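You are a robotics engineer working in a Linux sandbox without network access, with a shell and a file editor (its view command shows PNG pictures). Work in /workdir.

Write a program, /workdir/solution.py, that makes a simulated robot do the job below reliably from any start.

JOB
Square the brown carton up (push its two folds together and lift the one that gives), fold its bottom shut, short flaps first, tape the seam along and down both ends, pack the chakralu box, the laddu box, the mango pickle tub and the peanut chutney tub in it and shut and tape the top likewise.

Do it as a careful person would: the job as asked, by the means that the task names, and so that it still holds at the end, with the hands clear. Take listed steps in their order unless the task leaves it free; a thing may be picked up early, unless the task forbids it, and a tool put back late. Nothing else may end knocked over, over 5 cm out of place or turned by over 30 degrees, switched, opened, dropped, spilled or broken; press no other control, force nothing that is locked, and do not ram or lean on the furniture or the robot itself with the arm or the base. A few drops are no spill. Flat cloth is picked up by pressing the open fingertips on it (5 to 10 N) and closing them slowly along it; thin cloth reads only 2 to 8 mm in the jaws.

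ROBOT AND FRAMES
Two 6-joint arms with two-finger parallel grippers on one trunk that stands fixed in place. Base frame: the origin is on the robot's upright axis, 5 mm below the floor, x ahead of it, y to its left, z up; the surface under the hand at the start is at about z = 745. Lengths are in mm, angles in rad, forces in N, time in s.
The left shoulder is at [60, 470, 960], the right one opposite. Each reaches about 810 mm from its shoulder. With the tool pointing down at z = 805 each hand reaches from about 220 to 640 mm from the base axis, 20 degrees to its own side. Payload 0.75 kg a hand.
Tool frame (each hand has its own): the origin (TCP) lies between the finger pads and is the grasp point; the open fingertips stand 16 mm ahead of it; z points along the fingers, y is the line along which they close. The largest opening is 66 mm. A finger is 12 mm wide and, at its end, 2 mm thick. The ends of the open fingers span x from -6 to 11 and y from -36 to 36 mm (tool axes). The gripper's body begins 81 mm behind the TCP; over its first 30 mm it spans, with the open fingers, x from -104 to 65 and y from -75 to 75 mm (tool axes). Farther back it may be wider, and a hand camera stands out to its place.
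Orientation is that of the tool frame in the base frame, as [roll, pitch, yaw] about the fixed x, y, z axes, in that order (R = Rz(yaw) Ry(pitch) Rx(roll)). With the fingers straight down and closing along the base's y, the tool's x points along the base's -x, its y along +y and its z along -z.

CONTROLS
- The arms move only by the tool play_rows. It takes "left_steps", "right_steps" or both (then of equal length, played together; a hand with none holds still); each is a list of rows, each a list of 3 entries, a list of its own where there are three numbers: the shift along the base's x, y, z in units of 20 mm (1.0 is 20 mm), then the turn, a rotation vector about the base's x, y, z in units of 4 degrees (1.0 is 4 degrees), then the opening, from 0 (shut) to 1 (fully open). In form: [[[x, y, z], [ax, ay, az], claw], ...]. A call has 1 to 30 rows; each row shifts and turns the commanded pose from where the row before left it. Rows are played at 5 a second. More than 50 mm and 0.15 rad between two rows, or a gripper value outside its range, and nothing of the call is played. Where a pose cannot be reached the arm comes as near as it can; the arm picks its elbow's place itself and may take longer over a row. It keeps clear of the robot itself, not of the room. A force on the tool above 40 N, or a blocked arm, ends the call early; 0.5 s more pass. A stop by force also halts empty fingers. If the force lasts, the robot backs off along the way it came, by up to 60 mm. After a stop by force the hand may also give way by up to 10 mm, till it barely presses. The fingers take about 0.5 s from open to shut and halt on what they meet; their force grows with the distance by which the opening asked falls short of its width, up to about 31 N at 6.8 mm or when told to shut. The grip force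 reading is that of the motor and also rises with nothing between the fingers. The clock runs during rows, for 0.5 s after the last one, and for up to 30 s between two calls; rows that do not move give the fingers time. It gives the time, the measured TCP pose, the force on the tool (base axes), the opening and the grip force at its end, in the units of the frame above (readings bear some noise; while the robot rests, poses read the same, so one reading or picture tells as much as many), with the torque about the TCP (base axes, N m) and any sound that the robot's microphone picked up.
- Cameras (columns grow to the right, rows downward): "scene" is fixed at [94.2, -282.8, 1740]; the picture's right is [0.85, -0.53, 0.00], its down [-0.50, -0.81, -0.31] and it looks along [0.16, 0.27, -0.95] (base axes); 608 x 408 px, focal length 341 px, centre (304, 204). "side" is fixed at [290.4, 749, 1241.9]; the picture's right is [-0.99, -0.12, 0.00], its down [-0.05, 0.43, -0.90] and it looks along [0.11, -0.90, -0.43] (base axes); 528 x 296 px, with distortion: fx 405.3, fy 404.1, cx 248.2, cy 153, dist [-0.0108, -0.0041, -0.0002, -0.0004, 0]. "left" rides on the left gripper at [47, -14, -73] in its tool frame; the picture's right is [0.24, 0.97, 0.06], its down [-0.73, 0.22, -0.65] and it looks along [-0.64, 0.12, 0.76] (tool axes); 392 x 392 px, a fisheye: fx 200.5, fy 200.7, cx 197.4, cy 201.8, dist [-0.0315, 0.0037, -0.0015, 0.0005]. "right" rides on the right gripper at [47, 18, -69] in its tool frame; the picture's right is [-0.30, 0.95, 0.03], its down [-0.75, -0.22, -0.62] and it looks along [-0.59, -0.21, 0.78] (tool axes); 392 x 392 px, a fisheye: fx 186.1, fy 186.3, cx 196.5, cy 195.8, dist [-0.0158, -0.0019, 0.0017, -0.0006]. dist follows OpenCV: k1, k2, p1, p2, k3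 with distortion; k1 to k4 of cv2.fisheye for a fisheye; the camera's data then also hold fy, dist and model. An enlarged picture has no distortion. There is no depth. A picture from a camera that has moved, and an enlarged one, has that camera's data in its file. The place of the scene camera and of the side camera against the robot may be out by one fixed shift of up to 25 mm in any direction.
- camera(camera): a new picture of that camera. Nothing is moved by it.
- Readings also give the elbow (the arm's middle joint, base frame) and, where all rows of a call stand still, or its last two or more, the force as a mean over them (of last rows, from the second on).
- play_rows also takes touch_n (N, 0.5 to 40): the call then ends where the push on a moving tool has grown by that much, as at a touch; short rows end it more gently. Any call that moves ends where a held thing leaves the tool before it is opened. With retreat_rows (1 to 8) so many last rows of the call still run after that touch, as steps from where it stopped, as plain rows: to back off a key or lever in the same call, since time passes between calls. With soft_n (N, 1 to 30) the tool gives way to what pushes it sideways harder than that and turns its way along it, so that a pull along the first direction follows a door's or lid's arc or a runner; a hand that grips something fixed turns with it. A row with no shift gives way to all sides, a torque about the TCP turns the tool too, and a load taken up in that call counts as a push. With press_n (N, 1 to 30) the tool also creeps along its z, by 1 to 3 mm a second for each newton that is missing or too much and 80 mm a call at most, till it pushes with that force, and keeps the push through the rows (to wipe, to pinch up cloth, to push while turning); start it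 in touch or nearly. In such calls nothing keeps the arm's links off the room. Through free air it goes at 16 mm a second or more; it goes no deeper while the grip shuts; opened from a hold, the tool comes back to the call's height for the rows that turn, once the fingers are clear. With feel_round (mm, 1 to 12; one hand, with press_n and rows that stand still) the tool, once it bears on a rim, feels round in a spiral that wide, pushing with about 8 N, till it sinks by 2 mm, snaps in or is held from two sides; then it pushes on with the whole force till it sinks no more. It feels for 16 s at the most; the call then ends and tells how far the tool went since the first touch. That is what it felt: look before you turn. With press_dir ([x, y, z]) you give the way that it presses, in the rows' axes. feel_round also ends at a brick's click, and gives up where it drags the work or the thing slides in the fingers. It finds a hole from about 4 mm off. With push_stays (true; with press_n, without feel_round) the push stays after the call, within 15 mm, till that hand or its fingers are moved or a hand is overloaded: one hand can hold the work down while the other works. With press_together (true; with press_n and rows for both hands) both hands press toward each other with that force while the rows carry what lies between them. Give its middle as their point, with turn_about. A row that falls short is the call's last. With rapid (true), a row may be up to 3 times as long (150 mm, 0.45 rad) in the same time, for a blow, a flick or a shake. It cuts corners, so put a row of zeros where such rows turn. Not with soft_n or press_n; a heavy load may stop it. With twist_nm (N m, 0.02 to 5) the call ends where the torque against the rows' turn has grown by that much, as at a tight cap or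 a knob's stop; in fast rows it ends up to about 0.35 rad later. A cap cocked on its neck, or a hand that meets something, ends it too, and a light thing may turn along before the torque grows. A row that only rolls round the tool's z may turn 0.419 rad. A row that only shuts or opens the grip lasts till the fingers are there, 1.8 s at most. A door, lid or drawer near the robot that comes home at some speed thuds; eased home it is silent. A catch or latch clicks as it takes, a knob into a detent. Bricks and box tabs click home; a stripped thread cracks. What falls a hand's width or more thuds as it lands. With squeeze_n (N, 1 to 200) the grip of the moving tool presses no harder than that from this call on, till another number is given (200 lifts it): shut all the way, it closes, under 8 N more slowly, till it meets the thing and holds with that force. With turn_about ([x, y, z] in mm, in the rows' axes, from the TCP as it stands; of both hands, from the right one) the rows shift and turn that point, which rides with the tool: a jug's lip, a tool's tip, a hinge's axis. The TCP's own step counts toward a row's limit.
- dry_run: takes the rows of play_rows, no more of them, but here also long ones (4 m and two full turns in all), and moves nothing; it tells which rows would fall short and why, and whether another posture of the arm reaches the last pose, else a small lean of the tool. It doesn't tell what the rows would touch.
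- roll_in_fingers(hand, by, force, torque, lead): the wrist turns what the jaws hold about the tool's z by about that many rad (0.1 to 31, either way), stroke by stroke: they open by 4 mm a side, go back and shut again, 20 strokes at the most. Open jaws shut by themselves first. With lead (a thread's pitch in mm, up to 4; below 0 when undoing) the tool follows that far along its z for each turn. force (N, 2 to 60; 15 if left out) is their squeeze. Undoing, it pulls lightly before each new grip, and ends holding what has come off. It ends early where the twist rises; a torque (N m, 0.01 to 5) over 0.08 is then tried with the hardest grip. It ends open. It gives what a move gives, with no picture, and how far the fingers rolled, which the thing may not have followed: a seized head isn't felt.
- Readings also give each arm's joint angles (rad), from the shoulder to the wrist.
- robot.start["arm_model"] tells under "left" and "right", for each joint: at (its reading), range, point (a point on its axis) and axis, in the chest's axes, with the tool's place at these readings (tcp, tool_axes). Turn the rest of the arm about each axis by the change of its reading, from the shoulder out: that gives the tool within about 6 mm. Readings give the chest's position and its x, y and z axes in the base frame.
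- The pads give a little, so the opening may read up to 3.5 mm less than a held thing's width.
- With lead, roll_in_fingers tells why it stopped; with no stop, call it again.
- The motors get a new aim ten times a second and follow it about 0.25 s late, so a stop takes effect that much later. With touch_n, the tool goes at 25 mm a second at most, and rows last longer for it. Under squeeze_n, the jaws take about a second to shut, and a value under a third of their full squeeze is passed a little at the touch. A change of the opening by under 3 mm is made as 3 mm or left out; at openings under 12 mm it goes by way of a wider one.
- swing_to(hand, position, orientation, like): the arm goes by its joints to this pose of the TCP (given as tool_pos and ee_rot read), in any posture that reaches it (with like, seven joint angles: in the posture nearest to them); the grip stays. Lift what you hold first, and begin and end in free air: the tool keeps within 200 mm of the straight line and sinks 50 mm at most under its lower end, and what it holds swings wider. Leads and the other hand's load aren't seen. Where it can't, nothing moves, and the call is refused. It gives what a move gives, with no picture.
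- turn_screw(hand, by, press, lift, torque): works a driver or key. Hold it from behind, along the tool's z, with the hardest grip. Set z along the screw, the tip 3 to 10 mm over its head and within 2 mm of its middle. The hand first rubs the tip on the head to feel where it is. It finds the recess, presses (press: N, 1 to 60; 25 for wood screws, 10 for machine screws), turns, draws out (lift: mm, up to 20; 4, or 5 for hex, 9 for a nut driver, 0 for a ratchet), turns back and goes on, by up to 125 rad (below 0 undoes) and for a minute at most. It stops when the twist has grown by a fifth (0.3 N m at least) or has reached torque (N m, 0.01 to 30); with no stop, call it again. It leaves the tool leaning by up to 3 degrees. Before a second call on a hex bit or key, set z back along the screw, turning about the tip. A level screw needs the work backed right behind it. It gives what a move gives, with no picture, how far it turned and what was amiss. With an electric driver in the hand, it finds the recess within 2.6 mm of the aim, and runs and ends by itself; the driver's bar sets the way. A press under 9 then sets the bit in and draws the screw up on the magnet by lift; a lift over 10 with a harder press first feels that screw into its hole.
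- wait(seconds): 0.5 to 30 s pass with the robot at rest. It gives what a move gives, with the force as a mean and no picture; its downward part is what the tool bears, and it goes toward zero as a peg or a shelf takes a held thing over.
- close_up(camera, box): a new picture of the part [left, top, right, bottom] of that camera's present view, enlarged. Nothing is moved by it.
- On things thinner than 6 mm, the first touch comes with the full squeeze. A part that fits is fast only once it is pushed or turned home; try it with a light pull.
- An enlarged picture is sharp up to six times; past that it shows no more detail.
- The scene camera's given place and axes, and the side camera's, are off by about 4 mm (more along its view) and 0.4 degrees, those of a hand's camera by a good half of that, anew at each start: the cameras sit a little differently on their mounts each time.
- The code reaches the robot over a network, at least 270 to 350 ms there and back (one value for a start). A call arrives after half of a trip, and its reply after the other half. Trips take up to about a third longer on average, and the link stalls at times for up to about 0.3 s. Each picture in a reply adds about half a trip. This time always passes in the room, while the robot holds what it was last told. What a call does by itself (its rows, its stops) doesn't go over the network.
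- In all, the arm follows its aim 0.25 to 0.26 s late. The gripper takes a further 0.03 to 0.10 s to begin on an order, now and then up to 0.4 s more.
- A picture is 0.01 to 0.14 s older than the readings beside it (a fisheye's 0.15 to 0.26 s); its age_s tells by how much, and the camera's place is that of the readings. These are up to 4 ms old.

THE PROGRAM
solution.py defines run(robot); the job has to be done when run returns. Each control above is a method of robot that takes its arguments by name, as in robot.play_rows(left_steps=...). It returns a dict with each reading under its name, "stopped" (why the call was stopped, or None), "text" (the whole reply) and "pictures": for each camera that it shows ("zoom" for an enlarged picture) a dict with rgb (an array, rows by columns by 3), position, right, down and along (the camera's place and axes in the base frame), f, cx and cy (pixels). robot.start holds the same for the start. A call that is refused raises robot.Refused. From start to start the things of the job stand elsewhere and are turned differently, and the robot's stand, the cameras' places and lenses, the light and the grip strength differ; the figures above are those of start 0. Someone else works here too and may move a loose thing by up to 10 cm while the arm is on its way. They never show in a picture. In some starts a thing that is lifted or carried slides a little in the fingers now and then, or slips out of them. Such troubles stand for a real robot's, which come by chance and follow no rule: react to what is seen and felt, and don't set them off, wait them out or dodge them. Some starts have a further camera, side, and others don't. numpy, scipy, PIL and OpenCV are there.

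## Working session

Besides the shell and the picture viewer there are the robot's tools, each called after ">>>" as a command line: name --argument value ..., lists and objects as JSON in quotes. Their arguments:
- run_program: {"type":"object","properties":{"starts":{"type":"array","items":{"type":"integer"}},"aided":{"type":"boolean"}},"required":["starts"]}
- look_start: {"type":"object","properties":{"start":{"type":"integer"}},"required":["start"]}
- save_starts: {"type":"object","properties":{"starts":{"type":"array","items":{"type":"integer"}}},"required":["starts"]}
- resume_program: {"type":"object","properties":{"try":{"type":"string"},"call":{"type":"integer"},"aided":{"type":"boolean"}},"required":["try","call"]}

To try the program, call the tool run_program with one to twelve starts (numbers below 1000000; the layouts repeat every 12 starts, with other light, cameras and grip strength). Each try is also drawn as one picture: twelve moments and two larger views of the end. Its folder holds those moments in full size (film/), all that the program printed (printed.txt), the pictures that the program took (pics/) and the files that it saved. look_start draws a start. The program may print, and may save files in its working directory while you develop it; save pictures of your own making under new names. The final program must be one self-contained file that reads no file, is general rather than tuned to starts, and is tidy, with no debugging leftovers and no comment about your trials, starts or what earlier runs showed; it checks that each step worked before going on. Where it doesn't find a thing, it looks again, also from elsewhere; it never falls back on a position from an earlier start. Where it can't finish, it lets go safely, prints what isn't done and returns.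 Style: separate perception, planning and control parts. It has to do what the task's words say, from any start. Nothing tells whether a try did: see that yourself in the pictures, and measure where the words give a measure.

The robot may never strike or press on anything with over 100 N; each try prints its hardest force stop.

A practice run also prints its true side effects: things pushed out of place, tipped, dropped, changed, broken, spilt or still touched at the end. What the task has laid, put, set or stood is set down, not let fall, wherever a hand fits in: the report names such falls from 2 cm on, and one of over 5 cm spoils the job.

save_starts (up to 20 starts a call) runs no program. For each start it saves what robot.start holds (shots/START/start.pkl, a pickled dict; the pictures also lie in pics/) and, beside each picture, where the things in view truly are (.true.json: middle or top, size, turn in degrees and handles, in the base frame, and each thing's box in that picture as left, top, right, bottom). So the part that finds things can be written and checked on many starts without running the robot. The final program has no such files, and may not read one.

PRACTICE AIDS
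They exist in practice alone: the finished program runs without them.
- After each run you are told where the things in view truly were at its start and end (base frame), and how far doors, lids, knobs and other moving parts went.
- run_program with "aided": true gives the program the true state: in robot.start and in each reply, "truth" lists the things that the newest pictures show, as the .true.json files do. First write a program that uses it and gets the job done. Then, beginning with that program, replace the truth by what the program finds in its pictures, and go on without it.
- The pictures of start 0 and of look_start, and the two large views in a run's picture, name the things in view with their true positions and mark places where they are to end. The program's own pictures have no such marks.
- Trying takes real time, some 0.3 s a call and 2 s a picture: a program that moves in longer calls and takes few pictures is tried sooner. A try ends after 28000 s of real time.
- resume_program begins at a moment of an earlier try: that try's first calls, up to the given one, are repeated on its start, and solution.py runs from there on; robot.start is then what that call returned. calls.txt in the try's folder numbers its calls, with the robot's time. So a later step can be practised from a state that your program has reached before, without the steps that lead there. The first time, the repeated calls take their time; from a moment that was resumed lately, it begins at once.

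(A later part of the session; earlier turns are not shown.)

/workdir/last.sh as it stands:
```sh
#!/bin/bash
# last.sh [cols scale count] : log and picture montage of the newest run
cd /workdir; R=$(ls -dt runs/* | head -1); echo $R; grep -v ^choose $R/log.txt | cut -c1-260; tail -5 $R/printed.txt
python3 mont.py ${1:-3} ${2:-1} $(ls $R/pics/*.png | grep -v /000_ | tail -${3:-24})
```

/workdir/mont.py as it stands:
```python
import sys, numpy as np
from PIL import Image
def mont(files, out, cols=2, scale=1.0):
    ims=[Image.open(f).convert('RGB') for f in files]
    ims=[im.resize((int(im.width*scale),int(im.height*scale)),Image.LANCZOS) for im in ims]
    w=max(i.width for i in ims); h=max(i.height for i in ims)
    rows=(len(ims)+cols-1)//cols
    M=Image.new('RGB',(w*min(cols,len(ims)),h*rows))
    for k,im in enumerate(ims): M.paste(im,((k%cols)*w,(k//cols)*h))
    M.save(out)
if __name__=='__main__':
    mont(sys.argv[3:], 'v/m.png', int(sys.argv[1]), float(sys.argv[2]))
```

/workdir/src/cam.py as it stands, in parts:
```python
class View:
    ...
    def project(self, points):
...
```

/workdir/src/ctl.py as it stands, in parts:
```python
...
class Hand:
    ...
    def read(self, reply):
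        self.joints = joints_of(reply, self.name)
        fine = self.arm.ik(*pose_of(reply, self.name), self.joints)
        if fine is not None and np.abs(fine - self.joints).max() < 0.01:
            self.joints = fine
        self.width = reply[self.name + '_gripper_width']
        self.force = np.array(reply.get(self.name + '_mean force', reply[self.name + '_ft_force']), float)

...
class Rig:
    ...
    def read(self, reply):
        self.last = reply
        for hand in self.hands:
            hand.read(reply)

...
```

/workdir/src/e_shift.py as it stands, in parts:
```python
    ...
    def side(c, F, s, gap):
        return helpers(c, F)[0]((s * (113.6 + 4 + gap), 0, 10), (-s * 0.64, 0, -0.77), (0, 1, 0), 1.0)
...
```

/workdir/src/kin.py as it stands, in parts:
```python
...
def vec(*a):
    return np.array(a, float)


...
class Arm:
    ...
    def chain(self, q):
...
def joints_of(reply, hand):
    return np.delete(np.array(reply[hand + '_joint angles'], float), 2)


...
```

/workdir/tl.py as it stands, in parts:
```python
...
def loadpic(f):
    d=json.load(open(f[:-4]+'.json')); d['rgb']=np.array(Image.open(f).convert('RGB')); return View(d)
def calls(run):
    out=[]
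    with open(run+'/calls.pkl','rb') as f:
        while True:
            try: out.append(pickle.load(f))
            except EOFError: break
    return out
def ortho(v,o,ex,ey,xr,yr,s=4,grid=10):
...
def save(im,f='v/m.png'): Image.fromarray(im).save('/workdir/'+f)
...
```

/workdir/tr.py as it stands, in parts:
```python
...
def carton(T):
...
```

>>> resume_program --try "068_start11" --call 377 --aided true

```text
start 11: the program crashed; ended at 1120 s after 41 calls; force stops 0; side effects: parcel gun is still touched; parcel front top is still touched; picture: runs/069_start11/film.png
truly, at the start (base frame, mm): brown carton middle [446.0, 51.0, 744.0], turned -79.0 degrees; chakralu box middle [569.0, 262.0, 762.0], turned -157.0 degrees; brown carton inside top [402.0, 43.0, 820.0], turned -79.0 degrees; laddu box middle [435.0, 315.0, 760.0], turned -155.0 degrees; mango pickle tub middle [531.0, -264.0, 761.0], turned -56.0 degrees; peanut chutney tub middle [350.0, -313.0, 761.0], turned -83.0 degrees; brown carton back bottom flap middle [386.0, -113.0, 753.0], turned to 0.0 degrees (shut 90.0, open 0.0); brown carton back wall middle [474.0, -96.0, 753.0], turned to 178.0 degrees (shut 90.0, open 0.0); brown carton left bottom flap middle [356.0, 70.0, 750.0], turned to 0.0 degrees (shut 90.0, open 0.0); brown carton front bottom flap middle [359.0, 35.0, 744.0], turned to 0.0 degrees (shut 90.0, open 0.0); brown carton left wall middle [440.0, 85.0, 750.0], turned to 2.0 degrees (shut 90.0, open 0.0); brown carton back top flap middle [561.0, -80.0, 753.0], turned to 0.0 degrees (shut 90.0, open 0.0); brown carton left top flap middle [523.0, 101.0, 750.0], turned to 0.0 degrees (shut 90.0, open 0.0); brown carton front top flap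 middle [533.0, 67.0, 744.0], turned to 0.0 degrees (shut 90.0, open 0.0); red tape gun middle [482.0, -432.0, 771.0], turned -3.0 degrees
truly, at the end (base frame, mm): brown carton middle [442.0, -129.0, 804.0], turned -52.0 degrees; chakralu box middle [445.0, -210.0, 772.0], turned -140.0 degrees; peanut chutney tub middle [402.0, -145.0, 776.0], turned 156.0 degrees; brown carton left top flap middle [339.0, -122.0, 860.0], turned to 87.1 degrees (shut 90.0, open 0.0); brown carton left wall middle [313.0, -88.0, 815.0], turned to 89.9 degrees (shut 90.0, open 0.0); brown carton front top flap middle [423.0, -153.0, 878.0], turned to 51.6 degrees (shut 90.0, open 0.0); red tape gun middle [451.0, -253.0, 991.0], turned -53.0 degrees; brown carton back top flap middle [349.0, -210.0, 878.0], turned to 52.3 degrees (shut 90.0, open 0.0); brown carton back wall middle [320.0, -223.0, 804.0], turned to 90.1 degrees (shut 90.0, open 0.0); brown carton front bottom flap middle [409.0, -148.0, 754.0], turned to 90.0 degrees (shut 90.0, open 0.0); brown carton back bottom flap middle [347.0, -196.0, 754.0], turned to 90.0 degrees (shut 90.0, open 0.0); brown carton right top flap middle [429.0, -238.0, 846.0], turned to 87.1 degrees (shut 90.0, open 0.0); brown carton right bottom flap middle [423.0, -230.0, 750.0], turned to 89.7 degrees (shut 90.0, open 0.0); brown carton right wall middle [449.0, -264.0, 793.0], turned to 89.9 degrees (shut 90.0, open 0.0)
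truly, parts that move: brown carton back bottom flap turns from 90 (shut) to 0 (open) degrees: 0 at the start, 0 to 90.1 on the way, 90 at the end; brown carton back wall turns from 90 (shut) to 0 (open) degrees: 178 at the start, 90 to 178 on the way, 90.1 at the end; brown carton left bottom flap turns from 90 (shut) to 0 (open) degrees: 0 at the start, 0 to 89.8 on the way, 89.7 at the end; brown carton front bottom flap turns from 90 (shut) to 0 (open) degrees: 0 at the start, 0 to 90.1 on the way, 90 at the end; brown carton left wall turns from 90 (shut) to 0 (open) degrees: 2 at the start, 2 to 90 on the way, 89.9 at the end; brown carton back top flap turns from 90 (shut) to 0 (open) degrees: 0 at the start, -0.3 to 90.3 on the way, 52.3 at the end; brown carton left top flap turns from 90 (shut) to 0 (open) degrees: 0 at the start, -1 to 131.5 on the way, 87.1 at the end; brown carton front top flap turns from 90 (shut) to 0 (open) degrees: 0 at the start, -0.4 to 90.6 on the way, 51.6 at the end
Traceback (most recent call last):
  File "solution.py", line 1121, in run
    job.lay_gun_down()
    ~~~~~~~~~~~~~~~~^^
  File "solution.py", line 871, in lay_gun_down
    rig.travel(hand, self.gun_lifted)
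    ~~~~~~~~~~^^^^^^^^^^^^^^^^^^^^^^^
  File "solution.py", line 610, in travel
    for q in self.room.route(hand, goal):
             ~~~~~~~~~~~~~~~^^^^^^^^^^^^
  File "solution.py", line 392, in route
    raise Failed('no free way for the %s arm' % hand.name)
<run_path>.Failed: no free way for the right arm
```

```bash
cd /workdir && ./last.sh 5 0.7 10
```

```text
runs/069_start11
best_of (array([405., -60.]), -50, 0) -44
#386 carton [ 350.2 -111.1  794.2] az -51.5 up [-0.0, -0.0, 1.0] skew 90 [[53, 87, 52, 87], [90, 90, 90, 90]] n 11
== mark slid call 386
   gun [480.0, -445.0, 771.0] -16.0 0
#392 shut r [ 421.3 -443.8  760.6] err [-0.   2.6 -2.4] [0.3 0.1 0.5] F [-1.5  0.9  4.3] w 24.1
== mark armed call 393
#400  l [302.  -54.5 852.9] err [  2.8 -14.8  41.5] [-4.4 -3.3 -0.8] F [-11.2  19.1  28.8] w 33.7
#401 carton [ 376.4 -160.1  794.3] az -53.1 up [0.0, -0.0, 1.0] skew 90 [[52, 87, 44, 87], [90, 90, 90, 90]] n 10
403 [156.   4. 125.] roller [148.9  -2.9  11. ] inhand [ 19.4  -3.  -14.8] [-4.  -6.5 -7. ] M -0.16 21.1 c [ 0.1 76.9] 0.1 
404 [126.   4. 125.] roller [125.8   0.8   7.8] inhand [ 19.1  -3.  -15. ] [-4.8 -7.2 -8.2] M -0.26 21.5 c [ 0.1 76.9] 0.1 
405 [126.   4. 125.] roller [124.7   3.8  -9.5] inhand [ 22.   -7.8 -13.6] [ -2.8  -8.1 -19.5] M -0.83 27.0 c [ 0.1 76.9] 0.1 rip
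406 [126.  14. 125.] roller [125.2   0.8  -3.8] inhand [ 22.   -7.7 -14.3] [ -4.1  -7.9 -20.3] M -0.67 27.8 c [ 0.1 76.9] 0.1 
407 [126.  24. 125.] roller [125.8  -1.3   5.7] inhand [ 22.   -7.6 -13.7] [ -4.6  -7.1 -20.5] M -0.71 27.8 c [ 0.1 76.9] 0.1 
408 [126.  34. 125.] roller [125.8   5.9  16.9] inhand [ 21.4  -7.7 -14.1] [ -2.5  -8.6 -20.9] M -0.56 27.8 c [ 0.1 76.9] 0.1 
409 [126.  44. 125.] roller [125.6   3.   27.2] inhand [ 22.   -8.4 -13.9] [ -3.5  -7.8 -20.6] M -0.59 27.8 c [ 0.1 76.9] 0.1 
410 [124.  60. 118.] roller [123.7  14.9  53.6] inhand [ 23.5  -6.5 -12.4] [ -1.1 -10.  -15.1] M -0.15 24.4 c [ 0.1 76.9] 0.1 
411 [110  70 100] roller [101.7   2.9  62.5] inhand [ 29.6  -3.3 -12.3] [-4.8 -7.1 -7. ] M -0.29 21.1 c [ 0.1 76.9] 0.1 
412 [104.  67.  84.] roller [113.3   3.6  60.1] inhand [ 29.8  -4.5 -12.1] [-3.3 -6.7 -9.7] M -0.36 21.8 c [ 0.1 76.9] 0.1 
413 [102.  64.  82.] roller [125.8   1.6  36.5] inhand [ 30.2  -7.  -11.6] [ -2.1  -9.7 -14.9] M -0.26 24.1 c [ 0.1 76.9] 0.1 
414 [85. 64. 82.] roller [124.2   2.2  36.7] inhand [ 29.6  -8.6 -11.2] [ -2.3 -10.1 -18. ] M -0.46 25.9 c [ 0.1 76.9] 0.1 
415 [65. 64. 82.] roller [129.4   1.7  37.6] inhand [ 30.7 -11.6 -10.8] [ -2.4 -10.3 -22.4] M -0.62 29.2 c [ 0.1 76.9] 0.1 
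416 [45. 64. 82.] roller [129.5   1.   42.6] inhand [ 31.5 -14.8 -10.8] [ -2.4 -10.  -26.8] M -0.69 33.7 c [ 0.1 76.9] 0.1 
#418 carton [ 381.1 -176.   804.3] az -52.3 up [-0.1, -0.0, 1.0] skew 90 [[52, 87, 52, 87], [90, 90, 90, 90]] n 10
== mark taped call 418
    for q in self.room.route(hand, goal):
             ~~~~~~~~~~~~~~~^^^^^^^^^^^^
  File "solution.py", line 392, in route
    raise Failed('no free way for the %s arm' % hand.name)
<run_path>.Failed: no free way for the right arm
```

```bash
cd /workdir && cut -c1-200 runs/062_start11/log.txt | head -70; echo; grep -A12 "^[0-9]* \[156" runs/060_start11/log.txt | cut -c1-170
```

```text
choose left (1, 60) gap 11 ease 0.35 [ 53.  18. 129. -10. -28.   6.] [ 62.  18. 130.  21. -29. -13.]
choose right (-1, 40) gap 24 ease 0.24 [  20.   43.   68.   40.   81. -112.] [  22.   53.   48.   38.   93. -111.]
#92 carton [404.7 -60.5 868.1] az -50.3 up [-0.0, -0.0, 1.0] skew 90 [[52, 87, 52, 87], [1, 0, 1, 0]] n 11
== mark slid call 92
   gun [482.0, -432.0, 771.0] -3.0 0
choose right (-1, -14, 30, 0, 0) gap 13 ease 0.21 [   3.   21.  109.    3.   57. -162.] [  33.   41.  104.  -69.  108. -142.]
#100 shut r [ 425.4 -446.8  765.3] err [ 0.2 -0.3  2.3] [ 0.2 -0.2  0.4] F [1.2 0.7 5.4] w 21.8
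101 up roller [399.8 -56.3   1.6] inhand [-0.2 -2.5  0.3] [-0.1 -3.1 -0.9] M -0.31 21.8 c [  0.  -77.5] 0.3 
== mark armed call 101
choose right () gap 18 ease 0.35 [ 11.  24. 111. -29. -56.  55.] [ 78.  16.  84.  65. -39. -85.]
choose left (1,) gap 13 ease 0.31 [ 51.  12. 111. -70. -18.  61.] [  37.   42.   62. -130.  -73.   85.]
#110  l [354.6  -0.7 932.7] err [  2.4 -10.5  47.4] [-5.4 -2.3 -0.3] F [-2.5  1.4 27.4] w 32.9
#111 carton [404.3 -60.7 868.1] az -50.2 up [0.0, 0.0, 1.0] skew 90 [[90, 90, 90, 90], [1, 0, 1, 0]] n 10
113 [156.   8. 125.] roller [159.1  -4.    9.4] inhand [ 3.8 -1.1 -0.9] [-1.4 -3.3  0.4] M -0.12 21.8 c [ -0.  -77.1] 0.2 
114 [126.   8. 125.] roller [128.7  -2.4  10.9] inhand [ 3.1 -0.7 -0.1] [-1.2 -3.5  0.7] M -0.15 21.8 c [ -0.  -77.1] 0.2 
115 [126.   8. 125.] roller [126.9   0.2  12.4] inhand [ 3.8 -0.7 -0.6] [-1.2 -4.  -3.3] M -0.84 21.8 c [ -0.  -77.1] 0.2 rip
116 [126.  20. 125.] roller [126.7  -2.1  20.9] inhand [ 3.9 -0.3 -0.7] [-2.1 -3.7 -3.7] M -0.81 22.2 c [ -0.  -77.1] 0.2 
117 [126.  32. 125.] roller [125.7   1.4  32.9] inhand [ 4.  -1.4 -0.1] [-1.1 -4.3 -3.6] M -0.75 22.2 c [ -0.  -77.1] 0.2 
118 [126.  44. 125.] roller [125.7   1.4  44.9] inhand [ 4.4 -1.3 -0.4] [-1.2 -4.1 -3.8] M -0.67 22.2 c [ -0.  -77.1] 0.2 
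119 [124.  60. 118.] roller [117.2   0.2  69.3] inhand [ 4.8 -0.8 -0.2] [-1.7 -3.6 -0.8] M 0.02 21.8 c [ -0.  -77.1] 0.2 
120 [110  70 100] roller [115.8  -1.2  70.9] inhand [5.  0.2 1.2] [-1.6 -3.4 -0.7] M -0.04 21.8 c [ -0.  -77.1] 0.2 
121 [104.  67.  84.] roller [105.7   1.2  71.5] inhand [4.5 0.5 1.4] [-1.2 -3.7  0.1] M 0.10 21.8 c [ -0.  -77.1] 0.2 
122 [102.  64.  82.] roller [103.9  -2.2  64.3] inhand [4.3 1.  1.3] [-0.9 -3.3 -0.1] M -0.08 21.8 c [ -0.  -77.1] 0.2 rip
123 [85. 64. 82.] roller [91.5 -2.5 64.9] inhand [3.6 1.3 1. ] [-3.4 -3.8 -0.2] M -0.29 21.8 c [ -0.  -77.1] 0.2 
124 [65. 64. 82.] roller [70.4 -2.7 64. ] inhand [4.7 0.5 1.3] [-1.  -3.5 -0.5] M -0.18 21.8 c [ -0.  -77.1] 0.2 rip, rip
125 [45. 64. 82.] roller [48.7 -1.6 64.2] inhand [4.5 1.2 1. ] [-1.9 -3.6  0. ] M -0.14 21.8 c [ -0.  -77.1] 0.2 rip
#127 carton [404.3 -60.4 868.1] az -50.2 up [0.0, -0.0, 1.0] skew 90 [[90, 90, 90, 90], [1, 0, 1, 0]] n 10
#129  l [426.8   7.6 936.9] err [ 6.8 -8.7 44.2] [-4.2 -2.1  1.5] F [ 8.1 -6.1 27.7] w 0.0
gaps [54, 54, 54, 50, 41, 35, 29, 24, 22, 21, 21, 22, 21, 21, 22, 24, 26, 29, 33, 37, 37, 37, 38, 39, 40, 34, 37, 37, 23, 31, 39, 45, 45, 44, 43, 41, 41, 42, 44, 46, 49, 50, 50, 49]
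#130 carton [404.3 -60.4 868.1] az -50.2 up [0.0, -0.0, 1.0] skew 90 [[90, 90, 90, 90], [1, 0, 1, 0]] n 10
== mark half call 130
131 [20. 64. 80.] roller [24.7 -1.8 64.1] inhand [4.3 1.  1.6] [-1.2 -3.5 -0.7] M -0.18 21.8 c [  0.2 -77.3] 0.2 rip
132 [-10.  64.  80.] roller [-5.8 -2.5 64.1] inhand [4.4 1.4 1.3] [-1.3 -3.6 -0.6] M -0.18 21.8 c [  0.2 -77.3] 0.2 rip
133 [-40.  64.  80.] roller [-37.6   1.3  64.2] inhand [4.3 1.4 2.2] [ 0.4 -3.9 -0.7] M -0.17 21.8 c [  0.2 -77.3] 0.2 rip
134 [-70.  64.  80.] roller [-65.6   1.1  64.1] inhand [4.5 1.2 2.1] [ 1.4 -3.6 -0.9] M -0.27 21.8 c [  0.2 -77.3] 0.2 rip, rip
135 [-95.  64.  80.] roller [-93.    1.9  64.2] inhand [4.3 1.3 2.2] [ 0.5 -3.9 -0.4] M -0.22 21.8 c [  0.2 -77.3] 0.2 rip
136 [-115.   64.   80.] roller [-125.9   -5.7   51.3] inhand [3.9 1.5 1.7] [-0.1 -3.8 -0.1] M 0.30 21.8 c [  0.2 -77.3] 0.2 rip
137 [-136.   56.   78.] roller [-136.5   -2.6   55.9] inhand [5.  2.  1.5] [-0.7 -3.4 -0.1] M 0.14 21.8 c [  0.2 -77.3] 0.2 
138 [-134.   48.   55.] roller [-136.8   -0.5   51.9] inhand [4.2 2.2 2. ] [-0.8 -3.4  0.1] M 0.35 21.8 c [  0.2 -77.3] 0.2 
139 [-128.   44.   30.] roller [-129.7    0.5   48. ] inhand [3.  2.4 1.8] [-0.4 -3.6  0.1] M 0.33 21.8 c [  0.2 -77.3] 0.2 
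140 [-126.   44.   28.] roller [-127.3   -2.3   32.7] inhand [3.6 2.8 1.4] [ 1.  -3.   3.7] M 0.92 22.2 c [  0.2 -77.3] 0.2 rip
141 [-126.   30.   28.] roller [-126.8   -4.6   19.7] inhand [3.8 3.2 1.5] [ 1.2 -1.9  4.1] M 0.79 22.6 c [  0.2 -77.3] 0.2 
142 [-126.   18.   28.] roller [-126.8   -4.6    8.7] inhand [3.3 3.4 1.3] [ 1.1 -2.   4. ] M 0.80 22.6 c [  0.2 -77.3] 0.2 rip
143 [-126.    4.   28.] roller [-126.8   -4.6   -6.3] inhand [3.3 3.3 1.1] [ 1.1 -2.   4.2] M 0.76 22.6 c [  0.2 -77.3] 0.2 
144 [-131.    6.   30.] roller [-142.    -3.    -3.4] inhand [3.9 2.8 1.6] [ 2.2 -1.9  4. ] M 0.31 22.6 c [  0.2 -77.3] 0.2 
145 [-146.   30.   45.] roller [-158.9   -3.7   24. ] inhand [4.2 3.4 1.7] [ 1.5 -2.3  4.1] M 0.20 22.6 c [  0.2 -77.3] 0.2 
#147 play_rows heard: snap
147 [-146.  140.   70.] roller [-154.7    4.   141.7] inhand [4.8 2.  2.2] [ 1.5 -4.4  3.2] M 0.09 22.2 c [  0.2 -77.3] 0.2 snap
#149 carton [404.3 -60.4 868.1] az -50.2 up [0.0, -0.0, 1.0] skew 90 [[90, 90, 90, 90], [1, 0, 1, 0]] n 10
#150 carton [404.3 -60.4 868.1] az -50.2 up [0.0, -0.0, 1.0] skew 90 [[90, 90, 90, 90], [1, 0, 1, 0]] n 10
== mark taped call 150

109 [156.   8. 125.] roller [158.4  -0.6  10.5] inhand [ 4.6 -0.3 -0.6] [-2.  -7.7  0. ] M -0.13 21.8 c [  0.4 -76.6] 0.4 
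110 [126.   8. 125.] roller [125.9   1.   12. ] inhand [ 4.  -0.4 -0.9] [-1.3 -8.3  0.6] M -0.17 21.8 c [  0.4 -76.6] 0.4 
111 [126.   8. 125.] roller [125.2   2.2  11.9] inhand [ 5.5 -0.6 -0.6] [-0.5 -8.2 -3.9] M -0.88 22.2 c [  0.4 -76.6] 0.4 rip
112 [126.  20. 125.] roller [125.9   3.8  20.8] inhand [ 5.8 -0.9 -0.2] [ 0.4 -8.7 -4.7] M -0.76 22.6 c [  0.4 -76.6] 0.4 rip
113 [126.  32. 125.] roller [125.    4.3  33.8] inhand [ 5.3 -0.4  0.1] [ 0.4 -8.8 -4.7] M -0.82 22.6 c [  0.4 -76.6] 0.4 rip
114 [126.  44. 125.] roller [125.    4.3  45.8] inhand [ 5.  -0.7  0.2] [ 0.5 -8.9 -4.7] M -0.77 22.6 c [  0.4 -76.6] 0.4 
115 [124.  60. 118.] roller [112.5  17.   71.3] inhand [ 6.  -0.8  0.5] [  2.2 -11.9  -0.7] M -0.15 21.8 c [  0.4 -76.6] 0.4 rip
116 [110  70 100] roller [113.1  14.7  70.7] inhand [5.9 0.7 0.3] [  0.9 -12.1  -1.1] M 0.01 21.8 c [  0.4 -76.6] 0.4 
117 [104.  67.  84.] roller [103.9  15.   70.8] inhand [6.  0.8 1.3] [  0.1 -11.7  -0.9] M 0.09 21.8 c [  0.4 -76.6] 0.4 
118 [102.  64.  82.] roller [102.5  14.7  64.7] inhand [6.2 1.2 1.6] [  1.2 -12.   -0.8] M -0.04 21.8 c [  0.4 -76.6] 0.4 
119 [85. 64. 82.] roller [86.1 12.7 64.5] inhand [6.1 1.  1.5] [  0.8 -11.4  -0.7] M -0.16 21.8 c [  0.4 -76.6] 0.4 rip
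120 [65. 64. 82.] roller [67.6 13.2 64.3] inhand [6.3 1.1 1.6] [  1.4 -11.2  -0.9] M -0.18 21.8 c [  0.4 -76.6] 0.4 rip
121 [45. 64. 82.] roller [45.3 12.4 64.5] inhand [6.  1.4 1.4] [  0.7 -11.2  -0.4] M -0.17 21.8 c [  0.4 -76.6] 0.4 rip
```

```bash
cd /workdir
python3 - <<'E'
from tl import *
import json
print(json.load(open('shots/11/pics/000_scene.true.json'))['things'][0:2] if os.path.exists('shots/11/pics/000_scene.true.json') else os.listdir('shots/11/pics'))
ims=[]
for i in (0,5,11):
    f=[g for g in glob.glob(f'shots/{i}/pics/*scene.png')][0]
    v=loadpic(f); ims.append(ortho(v,vec(0,0,881),vec(0,-1,0),vec(1,0,0),(-700,700),(-100,400),1,50))
save(np.vstack(ims))
E
```

```text
[{'name': 'brown carton', 'centre': [446.0, 51.0, 744.0], 'size': [220.0, 101.0, 4.0], 'yaw': -79.0, 'tilt': 0, 'foot_top_z': [742.0, 745.0]}, {'name': 'chakralu box', 'centre': [569.0, 262.0, 762.0], 'size': [88.0, 57.0, 39.0], 'yaw': -157.0, 'tilt': 0, 'foot_top_z': [742.0, 781.0], 'box': [288, 83, 319, 118]}]
```

View /workdir/v/m.png

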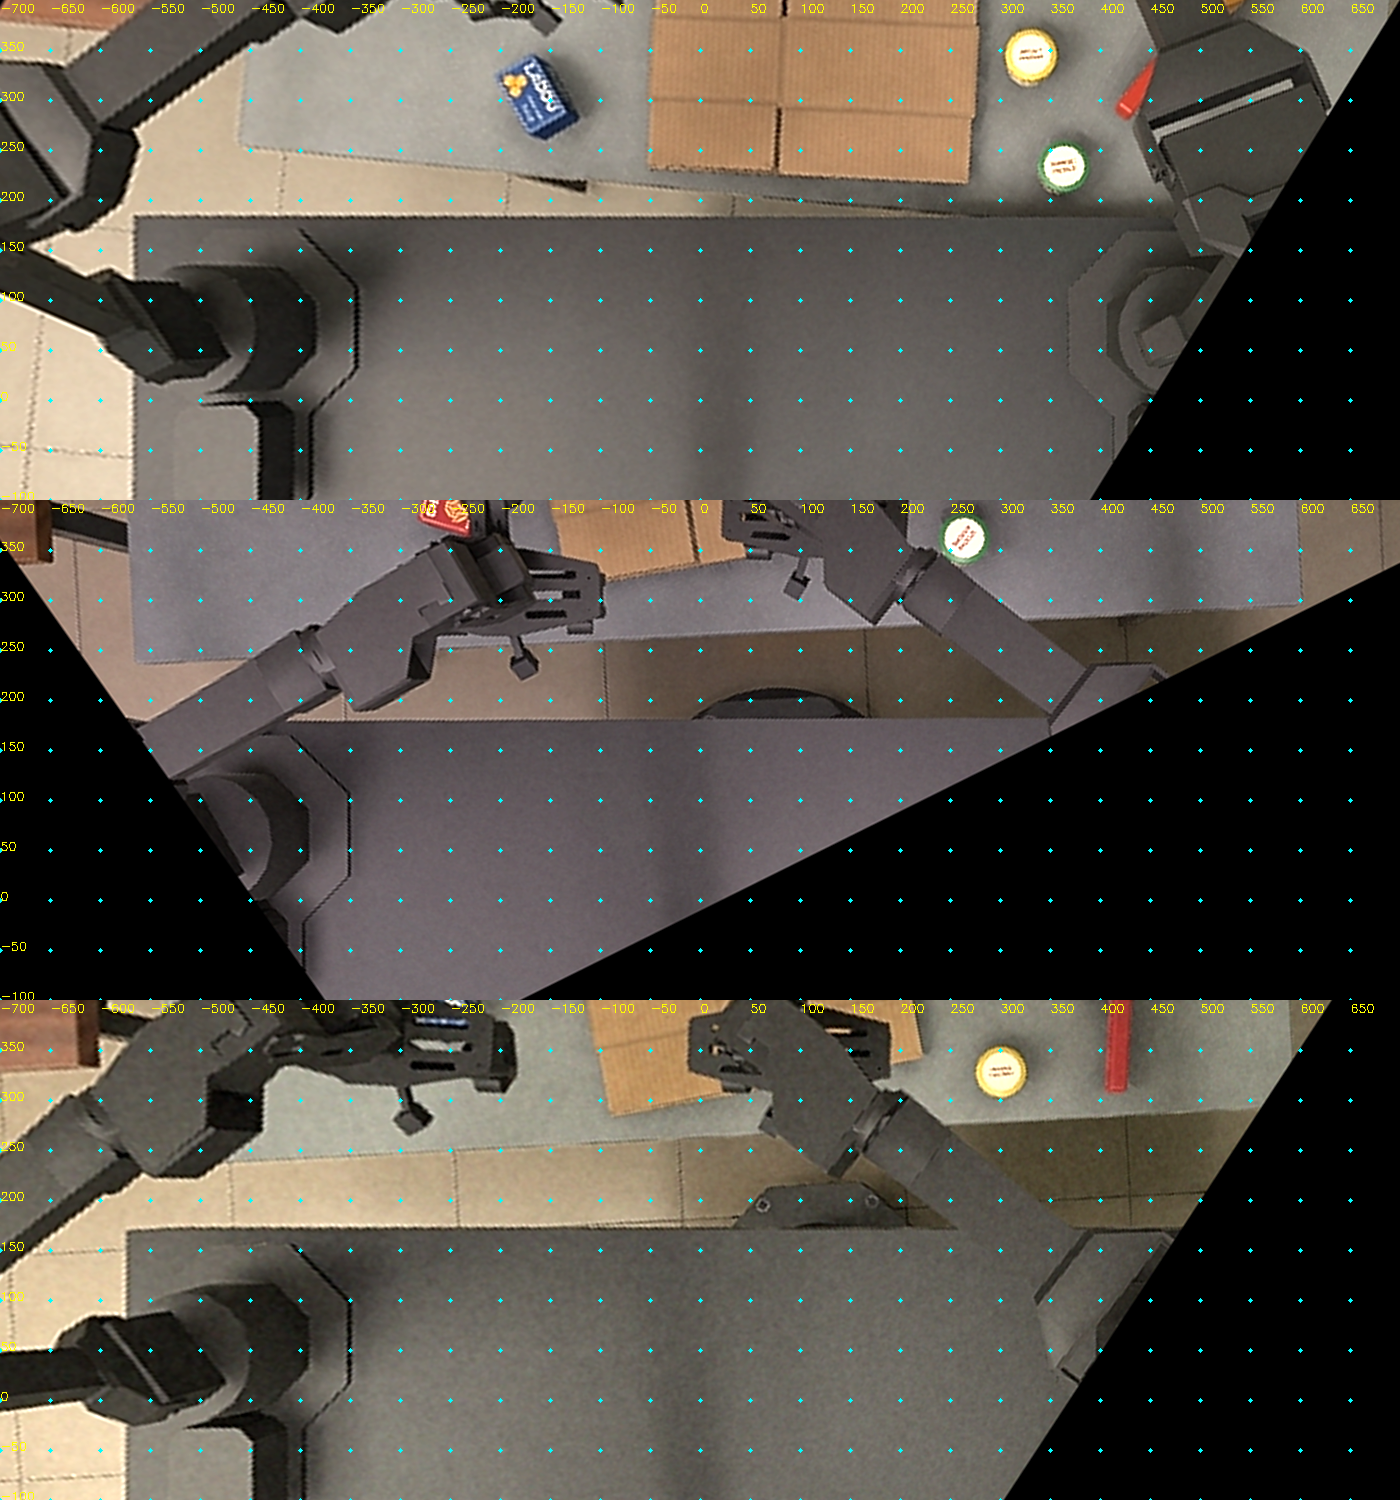

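```bash
cd /workdir && python3 - <<'E'
from tl import *
for f in ('model','plan','things'): exec(open(f'src/{f}.py').read())
C=calls('runs/069_start11')
A=Arm('left')
for n,name,kw,d in C[:12]:
    if 'left_tool_pos' in d:
        q=joints_of(d,'left'); p,R,pts,_=A.chain(q)
        print(n,name,list(kw)[:2],p,'wrist',pts[3],d['left_ft_force'],[l for l in d['text'].split('\n') if not l.startswith(('left_','right_','chest','t:'))], d['right_tool_pos'])
# side-camera views of the plate
ims=[]
for i in range(12):
    fs=glob.glob(f'shots/{i}/pics/*side.png')
    if not fs: continue
    v=loadpic(fs[0]); im=np.clip(v.rgb*1.5,0,255).astype(np.uint8).copy(); im=cv2.resize(im,None,fx=1.5,fy=1.5)
    for z,c in ((833,(255,0,0)),(881,(0,255,0))):
        for y in range(-570,571,60):
            u=v.project(vec(180,y,z))*1.5; cv2.circle(im,(int(u[0]),int(u[1])),2,c,-1)
    ims.append(cv2.resize(im,(792,444)))
save(np.vstack([np.hstack(ims[:2]),np.hstack(ims[2:4])]))
E
```

```text
0 start [] [464.1  53.  848.9] wrist [475.1 222.3 954.7] [-12.4, 5.8, 3.6] ['2.81 times; it has an f, cx and cy of its own'] [326.0, -38.2, 918.1]
378 play_rows ['left_steps', 'right_steps'] [464.7  53.3 849.2] wrist [476.5 222.6 955.1] [-11.7, 7.3, 3.0] ["left joints allow a turn about the tool's z of: [1.396, -4.538]", "right joints allow a turn about the tool's z of: [5.061, -0.873]"] [326.0, -38.1, 918.1]
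379 play_rows ['right_steps'] [465.6  54.2 849.2] wrist [477.  223.4 955.1] [-10.9, 7.2, 2.5] ["right joints allow a turn about the tool's z of: [5.061, -0.873]"] [479.2, -178.3, 826.5]
380 play_rows ['left_steps'] [534.2 124.6 799.7] wrist [450.6 240.1 939.9] [10.5, -6.5, -7.9] ["left joints allow a turn about the tool's z of: [1.745, -4.189]"] [479.0, -177.6, 826.1]
381 swing_to ['hand', 'position'] [556.2 226.6 778.5] wrist [425.7 255.3 927.3] [10.1, -6.1, -8.1] [] [479.0, -177.6, 826.1]
382 play_rows ['left_steps'] [328.2  78.8 814.6] wrist [229.  244.8 865.5] [5.3, -6.4, -9.5] ["left joints allow a turn about the tool's z of: [1.571, -2.967]"] [479.0, -177.6, 826.1]
383 play_rows ['right_steps', 'left_steps'] [343.1  56.6 809.8] wrist [244.1 222.2 862.4] [-12.2, 20.5, 11.6] ["left joints allow a turn about the tool's z of: [3.142, -2.967]", "right joints allow a turn about the tool's z of: [5.061, -1.047]"] [472.6, -162.1, 824.9]
384 play_rows ['right_steps', 'left_steps'] [327.8  32.9 810.3] wrist [205.1 181.3 864.3] [-9.2, 16.9, 9.2] ["left joints allow a turn about the tool's z of: [1.396, -2.967]", "right joints allow a turn about the tool's z of: [5.061, -0.873]"] [488.9, -163.5, 824.1]
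385 play_rows ['right_steps', 'left_steps'] [310.7  52.8 814.2] wrist [187.6 202.3 864.1] [4.1, -7.0, -10.3] ["left joints allow a turn about the tool's z of: [1.571, -2.967]", "right joints allow a turn about the tool's z of: [5.061, -0.873]"] [498.4, -173.5, 825.4]
387 play_rows ['right_steps'] [310.9  53.  814.2] wrist [187.6 202.3 864.1] [4.4, -6.8, -8.8] ["right joints allow a turn about the tool's z of: [2.967, -2.967]"] [351.8, -420.4, 1090.3]
```

View /workdir/v/m.png

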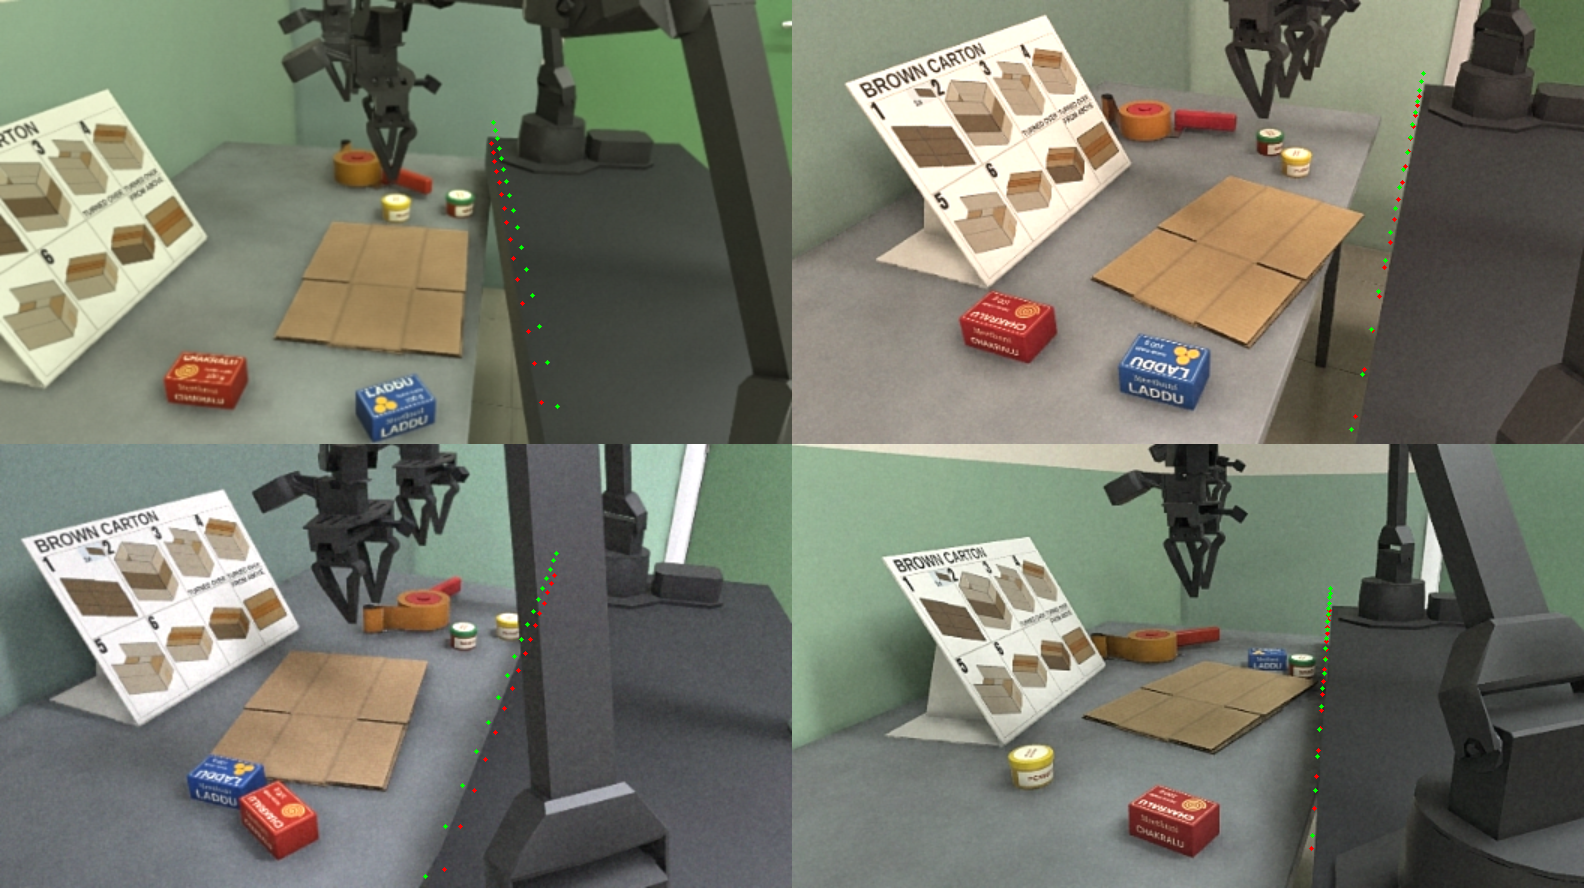

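```bash
cd /workdir && cat tr.py tips.py | head -60; python3 tr.py runs/069_start11 2>&1 | head -28 | cut -c1-200
```

```text
# per-call truth of carton and gun roller in a run
from tl import *
exec(open('src/model.py').read())
S=('front','right','back','left')
def carton(T):
    fl=np.array([[T.get(f'{s} {e} flap',{}).get('now',0) for s in S] for e in('bottom','top')],float)
    sk=[T[k]['now'] for k in('left wall','right wall') if k in T]
    if not sk: return None
    a=carton_panels(sk[0],fl)[0]; P=[];Q=[]
    for k,n in enumerate(['brown carton','right wall','back wall','left wall']+[f'{s} {e} flap' for e in('bottom','top') for s in S]):
        if n in T: P.append(a[k]);Q.append(T[n]['centre'])
    P=np.array(P);Q=np.array(Q,float)
    F=Rotation.align_vectors(Q-Q.mean(0),P-P.mean(0))[0].as_matrix(); c=Q.mean(0)-F@P.mean(0)
    if F[2,2]<0: F=F@rot((1,0,0),180); fl=fl[::-1][:,[2,1,0,3]]
    return c,F,fl
if __name__=='__main__':
  for n,name,kw,r in calls(sys.argv[1] if len(sys.argv)>1 else lastrun()):
    T={t['name'].replace('brown carton ',''):t for t in r.get('truth') or []}
    g=T.get('red tape gun'); C=carton(T)
    if not(g and C) or name not in('play_rows','start'): continue
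    c,F,fl=C; gc=np.array(g['centre']); h=np.array(g['handles'][0])
    from scipy.optimize import least_squares
    A=lambda x: rot(UP,x[0])@rot((0,1,0),x[1])@rot((1,0,0),x[2])
    az=math.degrees(math.atan2(F[1,0],F[0,0]))
    x=least_squares(lambda x:np.r_[gc+A(x)@vec(-93.7,-17.7,0)-h,(x[0]-g['yaw'])*1,np.degrees(np.arccos(A(x)[2,2]))-g['tilt']],[g['yaw'],65,90+g['yaw']-az]).x
    G=F.T@A(x); ro=F.T@(gc-c)+G@vec(141.5,-50.5,2)
    print(n,c,'az %.1f'%az,np.round(fl[0]),'roller',ro,'axis yaw %.1f tilt %.1f pitch %.1f'%(np.degrees(G[0,2]),np.degrees(G[2,2]),np.degrees(math.atan2(-G[2,0],G[0,0]))),r.get('heard') or '')
from tr import *
off={'left':(np.radians([0,-.1,.3,.1,-1.2,-3.6]),vec(-4,-1.1,.2)),'right':(np.radians([.1,-.6,0,.7,-.9,1.4]),vec(-1.6,-2.5,-2.7))}
np.set_printoptions(precision=0)
F0=None
for n,name,kw,r in calls(lastrun()):
    T={t['name'].replace('brown carton ',''):t for t in r.get('truth') or []}
    if name!='play_rows' or not('left_steps' in kw and 'right_steps' in kw): continue
    c,F,fl=carton(T); s=''
    if F0 is not None and F[:,2]@F0[:,2]<0: F=F@rot((1,0,0),180)
    F0=F
    for h in HANDS:
        p,R=Arm(h).fk(joints_of(r,h)+off[h][0]); p=p+off[h][1]
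        s+=' %s %s %s F%s'%(h[0],F.T@(p+R@vec(2.5,33,16)-c),F.T@(p+R@vec(2.5,-33,16)-c),np.round(F.T@r[h+'_ft_force']))
    print(' '.join(('%d %s %s %s %s'%(n,c,np.round(F[2],2).tolist(),s,r['stopped'] or '')).replace('. ',' ').replace('.]',']').split()))
390 [ 350.1 -111.   794.3] az -51.5 [53. 87. 52. 87.] roller [486.8 -65.3 -21.7] axis yaw 0.0 tilt 57.3 pitch -0.0 
391 [ 350.1 -111.   794.3] az -51.5 [53. 87. 52. 87.] roller [486.8 -65.3 -21.7] axis yaw 0.0 tilt 57.3 pitch -0.0 
392 [ 350.1 -111.   794.3] az -51.5 [53. 87. 52. 87.] roller [489.3 -69.  -21.7] axis yaw 0.0 tilt 57.3 pitch -0.0 
393 [ 350.1 -111.   794.3] az -51.5 [53. 87. 52. 87.] roller [ 385.2 -157.   -68.4] axis yaw 35.7 tilt -2.0 pitch 55.4 
394 [ 350.1 -111.   794.3] az -51.5 [53. 87. 52. 87.] roller [ 621.9 -148.5  370.1] axis yaw 32.6 tilt 22.4 pitch -21.9 
395 [ 350.1 -111.   794.3] az -51.5 [53. 87. 52. 87.] roller [376.7 146.3 271.4] axis yaw 22.9 tilt 0.9 pitch 24.0 
397 [ 350.2 -111.1  794.2] az -51.5 [53.  0. 52. 87.] roller [148.1  40.1  -9.9] axis yaw -9.0 tilt -10.9 pitch 123.9 
398 [ 350.2 -111.1  794.2] az -51.5 [53.  0. 52. 87.] roller [146.5   6.  -12.5] axis yaw 1.2 tilt -8.3 pitch 124.4 
399 [ 361.  -141.7  804.3] az -51.2 [52. 87. 39. 87.] roller [125.6  18.  -17.1] axis yaw 0.6 tilt -7.9 pitch 116.6 
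400 [ 376.4 -160.1  794.3] az -53.1 [52. 87. 44. 87.] roller [124.4  26.4 -38.2] axis yaw -1.2 tilt -7.1 pitch 113.7 
403 [ 376.5 -160.4  794.3] az -53.0 [52. 87. 44. 87.] roller [148.7  -3.   10.5] axis yaw 2.3 tilt -1.1 pitch 127.6 
404 [ 376.6 -160.5  794.3] az -52.9 [52. 87. 44. 87.] roller [125.4   1.1   7.4] axis yaw 1.7 tilt -1.9 pitch 126.2 
405 [ 376.6 -160.5  794.3] az -52.9 [52. 87. 44. 87.] roller [124.3   4.   -9.9] axis yaw 0.6 tilt -1.0 pitch 121.2 rip
406 [ 376.6 -160.5  794.3] az -52.9 [52. 87. 44. 87.] roller [124.8   1.1  -4.3] axis yaw 1.6 tilt -1.0 pitch 120.6 
407 [ 376.7 -160.4  794.3] az -52.8 [52. 87. 44. 87.] roller [125.2   0.8   5.4] axis yaw 1.3 tilt -0.8 pitch 120.3 
408 [ 376.7 -160.4  794.3] az -52.8 [52. 87. 44. 87.] roller [125.4   5.   16.6] axis yaw 0.6 tilt -1.1 pitch 120.4 
409 [ 376.7 -160.4  794.3] az -52.8 [52. 87. 44. 87.] roller [125.3   3.   26.9] axis yaw 1.5 tilt -1.0 pitch 120.5 
410 [ 376.7 -160.4  794.3] az -52.8 [52. 87. 44. 87.] roller [123.4  11.7  53.2] axis yaw -0.8 tilt -2.3 pitch 116.6 
411 [ 376.7 -160.5  794.3] az -52.8 [52. 87. 43. 87.] roller [101.3   5.6  62.2] axis yaw 0.1 tilt -0.7 pitch 102.6 
412 [ 376.7 -160.4  794.3] az -52.8 [52. 87. 44. 87.] roller [113.    3.6  59.8] axis yaw 0.5 tilt -0.2 pitch 83.0 
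413 [ 376.7 -160.4  794.3] az -52.8 [52. 87. 44. 87.] roller [125.5   0.6  36.1] axis yaw -0.4 tilt 0.1 pitch 76.9 
414 [ 376.7 -160.4  794.3] az -52.8 [52. 87. 44. 87.] roller [123.9   1.9  36.4] axis yaw -0.6 tilt -0.2 pitch 73.4 
415 [ 376.8 -160.5  794.3] az -52.8 [52. 87. 45. 87.] roller [129.    0.9  37.4] axis yaw -1.0 tilt 0.0 pitch 68.4 
416 [ 376.8 -160.5  794.3] az -52.8 [52. 87. 51. 87.] roller [129.1   0.6  42.5] axis yaw -1.3 tilt -0.0 pitch 63.4 
417 [ 381.  -175.8  804.3] az -52.4 [52. 87. 52. 87.] roller [131.4   7.6  52.5] axis yaw -2.4 tilt -1.4 pitch 52.7 
```

```bash
cd /workdir && python3 - <<'E'
from tr import *
for n,name,kw,r in calls('runs/069_start11')[:10]:
    T={t['name'].replace('brown carton ',''):t for t in r.get('truth') or []}; C=carton(T)
    if C: print(n,name,C[0],np.round(C[1][2],2))
E
python3 tips.py; grep choose runs/069_start11/log.txt; python3 mont.py 3 1 runs/069_start11/film/*.png >/dev/null; ls runs/069_start11/film
```

```text
0 start [402.1 -50.5 794.2] [-0. -0.  1.]
378 play_rows [397.2 -53.3 794.2] [-0.  0.  1.]
379 play_rows [397.1 -53.3 794.2] [-0. -0.  1.]
380 play_rows [397.2 -53.2 794.3] [-0.  0.  1.]
381 swing_to [397.2 -53.3 794.2] [-0.  0.  1.]
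382 play_rows [378.  -73.1 794.2] [ 0. -0.  1.]
383 play_rows [352.3 -88.6 794.2] [0. 0. 1.]
384 play_rows [ 351.5 -112.   794.2] [ 0. -0.  1.]
385 play_rows [ 350.2 -111.1  794.2] [-0. -0.  1.]
386 close_up [ 350.2 -111.1  794.2] [-0. -0.  1.]
378 [397 -53 794] [-0.0, 0.0, 1.0] l [-26 136 34] [-55 79 52] F[-13 -5 3] r [-22 -42 115] [-88 -38 114] F[-6 10 -4]
383 [352 -89 794] [0.0, 0.0, 1.0] l [-112 100 13] [-115 34 13] F[-24 1 12] r [118 31 19] [121 96 19] F[14 16 -5]
384 [ 351 -112 794] [0.0, -0.0, 1.0] l [-117 101 14] [-115 35 13] F[-19 3 9] r [118 46 18] [116 112 18] F[ 2 -18 2]
385 [ 350 -111 794] [-0.0, -0.0, 1.0] l [-141 101 18] [-139 35 18] F[ 8 -1 -10] r [133 47 20] [131 113 20] F[ -6 -17 2]
choose right (180, 1.2, 0.2) gap 26 ease 0.27 [  21.   46.   72.   41.   75. -116.] [  21.   54.   55.   37.   87. -117.] 
choose left (0, 0.24, 0.2) gap -44 ease 0.35 [ 53.  37. 133.  -6. -67.   1.] [ 64.  38. 130.  15. -65.  -3.] ([('base', -44, 9, 44)], 10)
choose right (-1, -14, 30, -60, -60) gap 13 ease 0.31 [   2.   20.  111.    5.   56. -151.] [  27.   36.  116.  -61.  108. -134.] 
choose right () gap -57 ease 0.35 [  5.  29. 127. -30. -75.  47.] [ 84.  11. 106.  57. -54. -69.] ([('base', -57, 51, 35)], 67)
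choose left (1,) gap 3 ease 0.35 [ 61.  23. 112. -26. -20.  20.] [  44.   47.   68. -126.  -61.   80.] ([('base', 3, 4, 30)], 18)
00_667s.png
01_704s.png
02_745s.png
03_784s.png
04_825s.png
05_872s.png
06_872s.png
07_919s.png
08_967s.png
09_1020s.png
10_1078s.png
11_1120s.png
```

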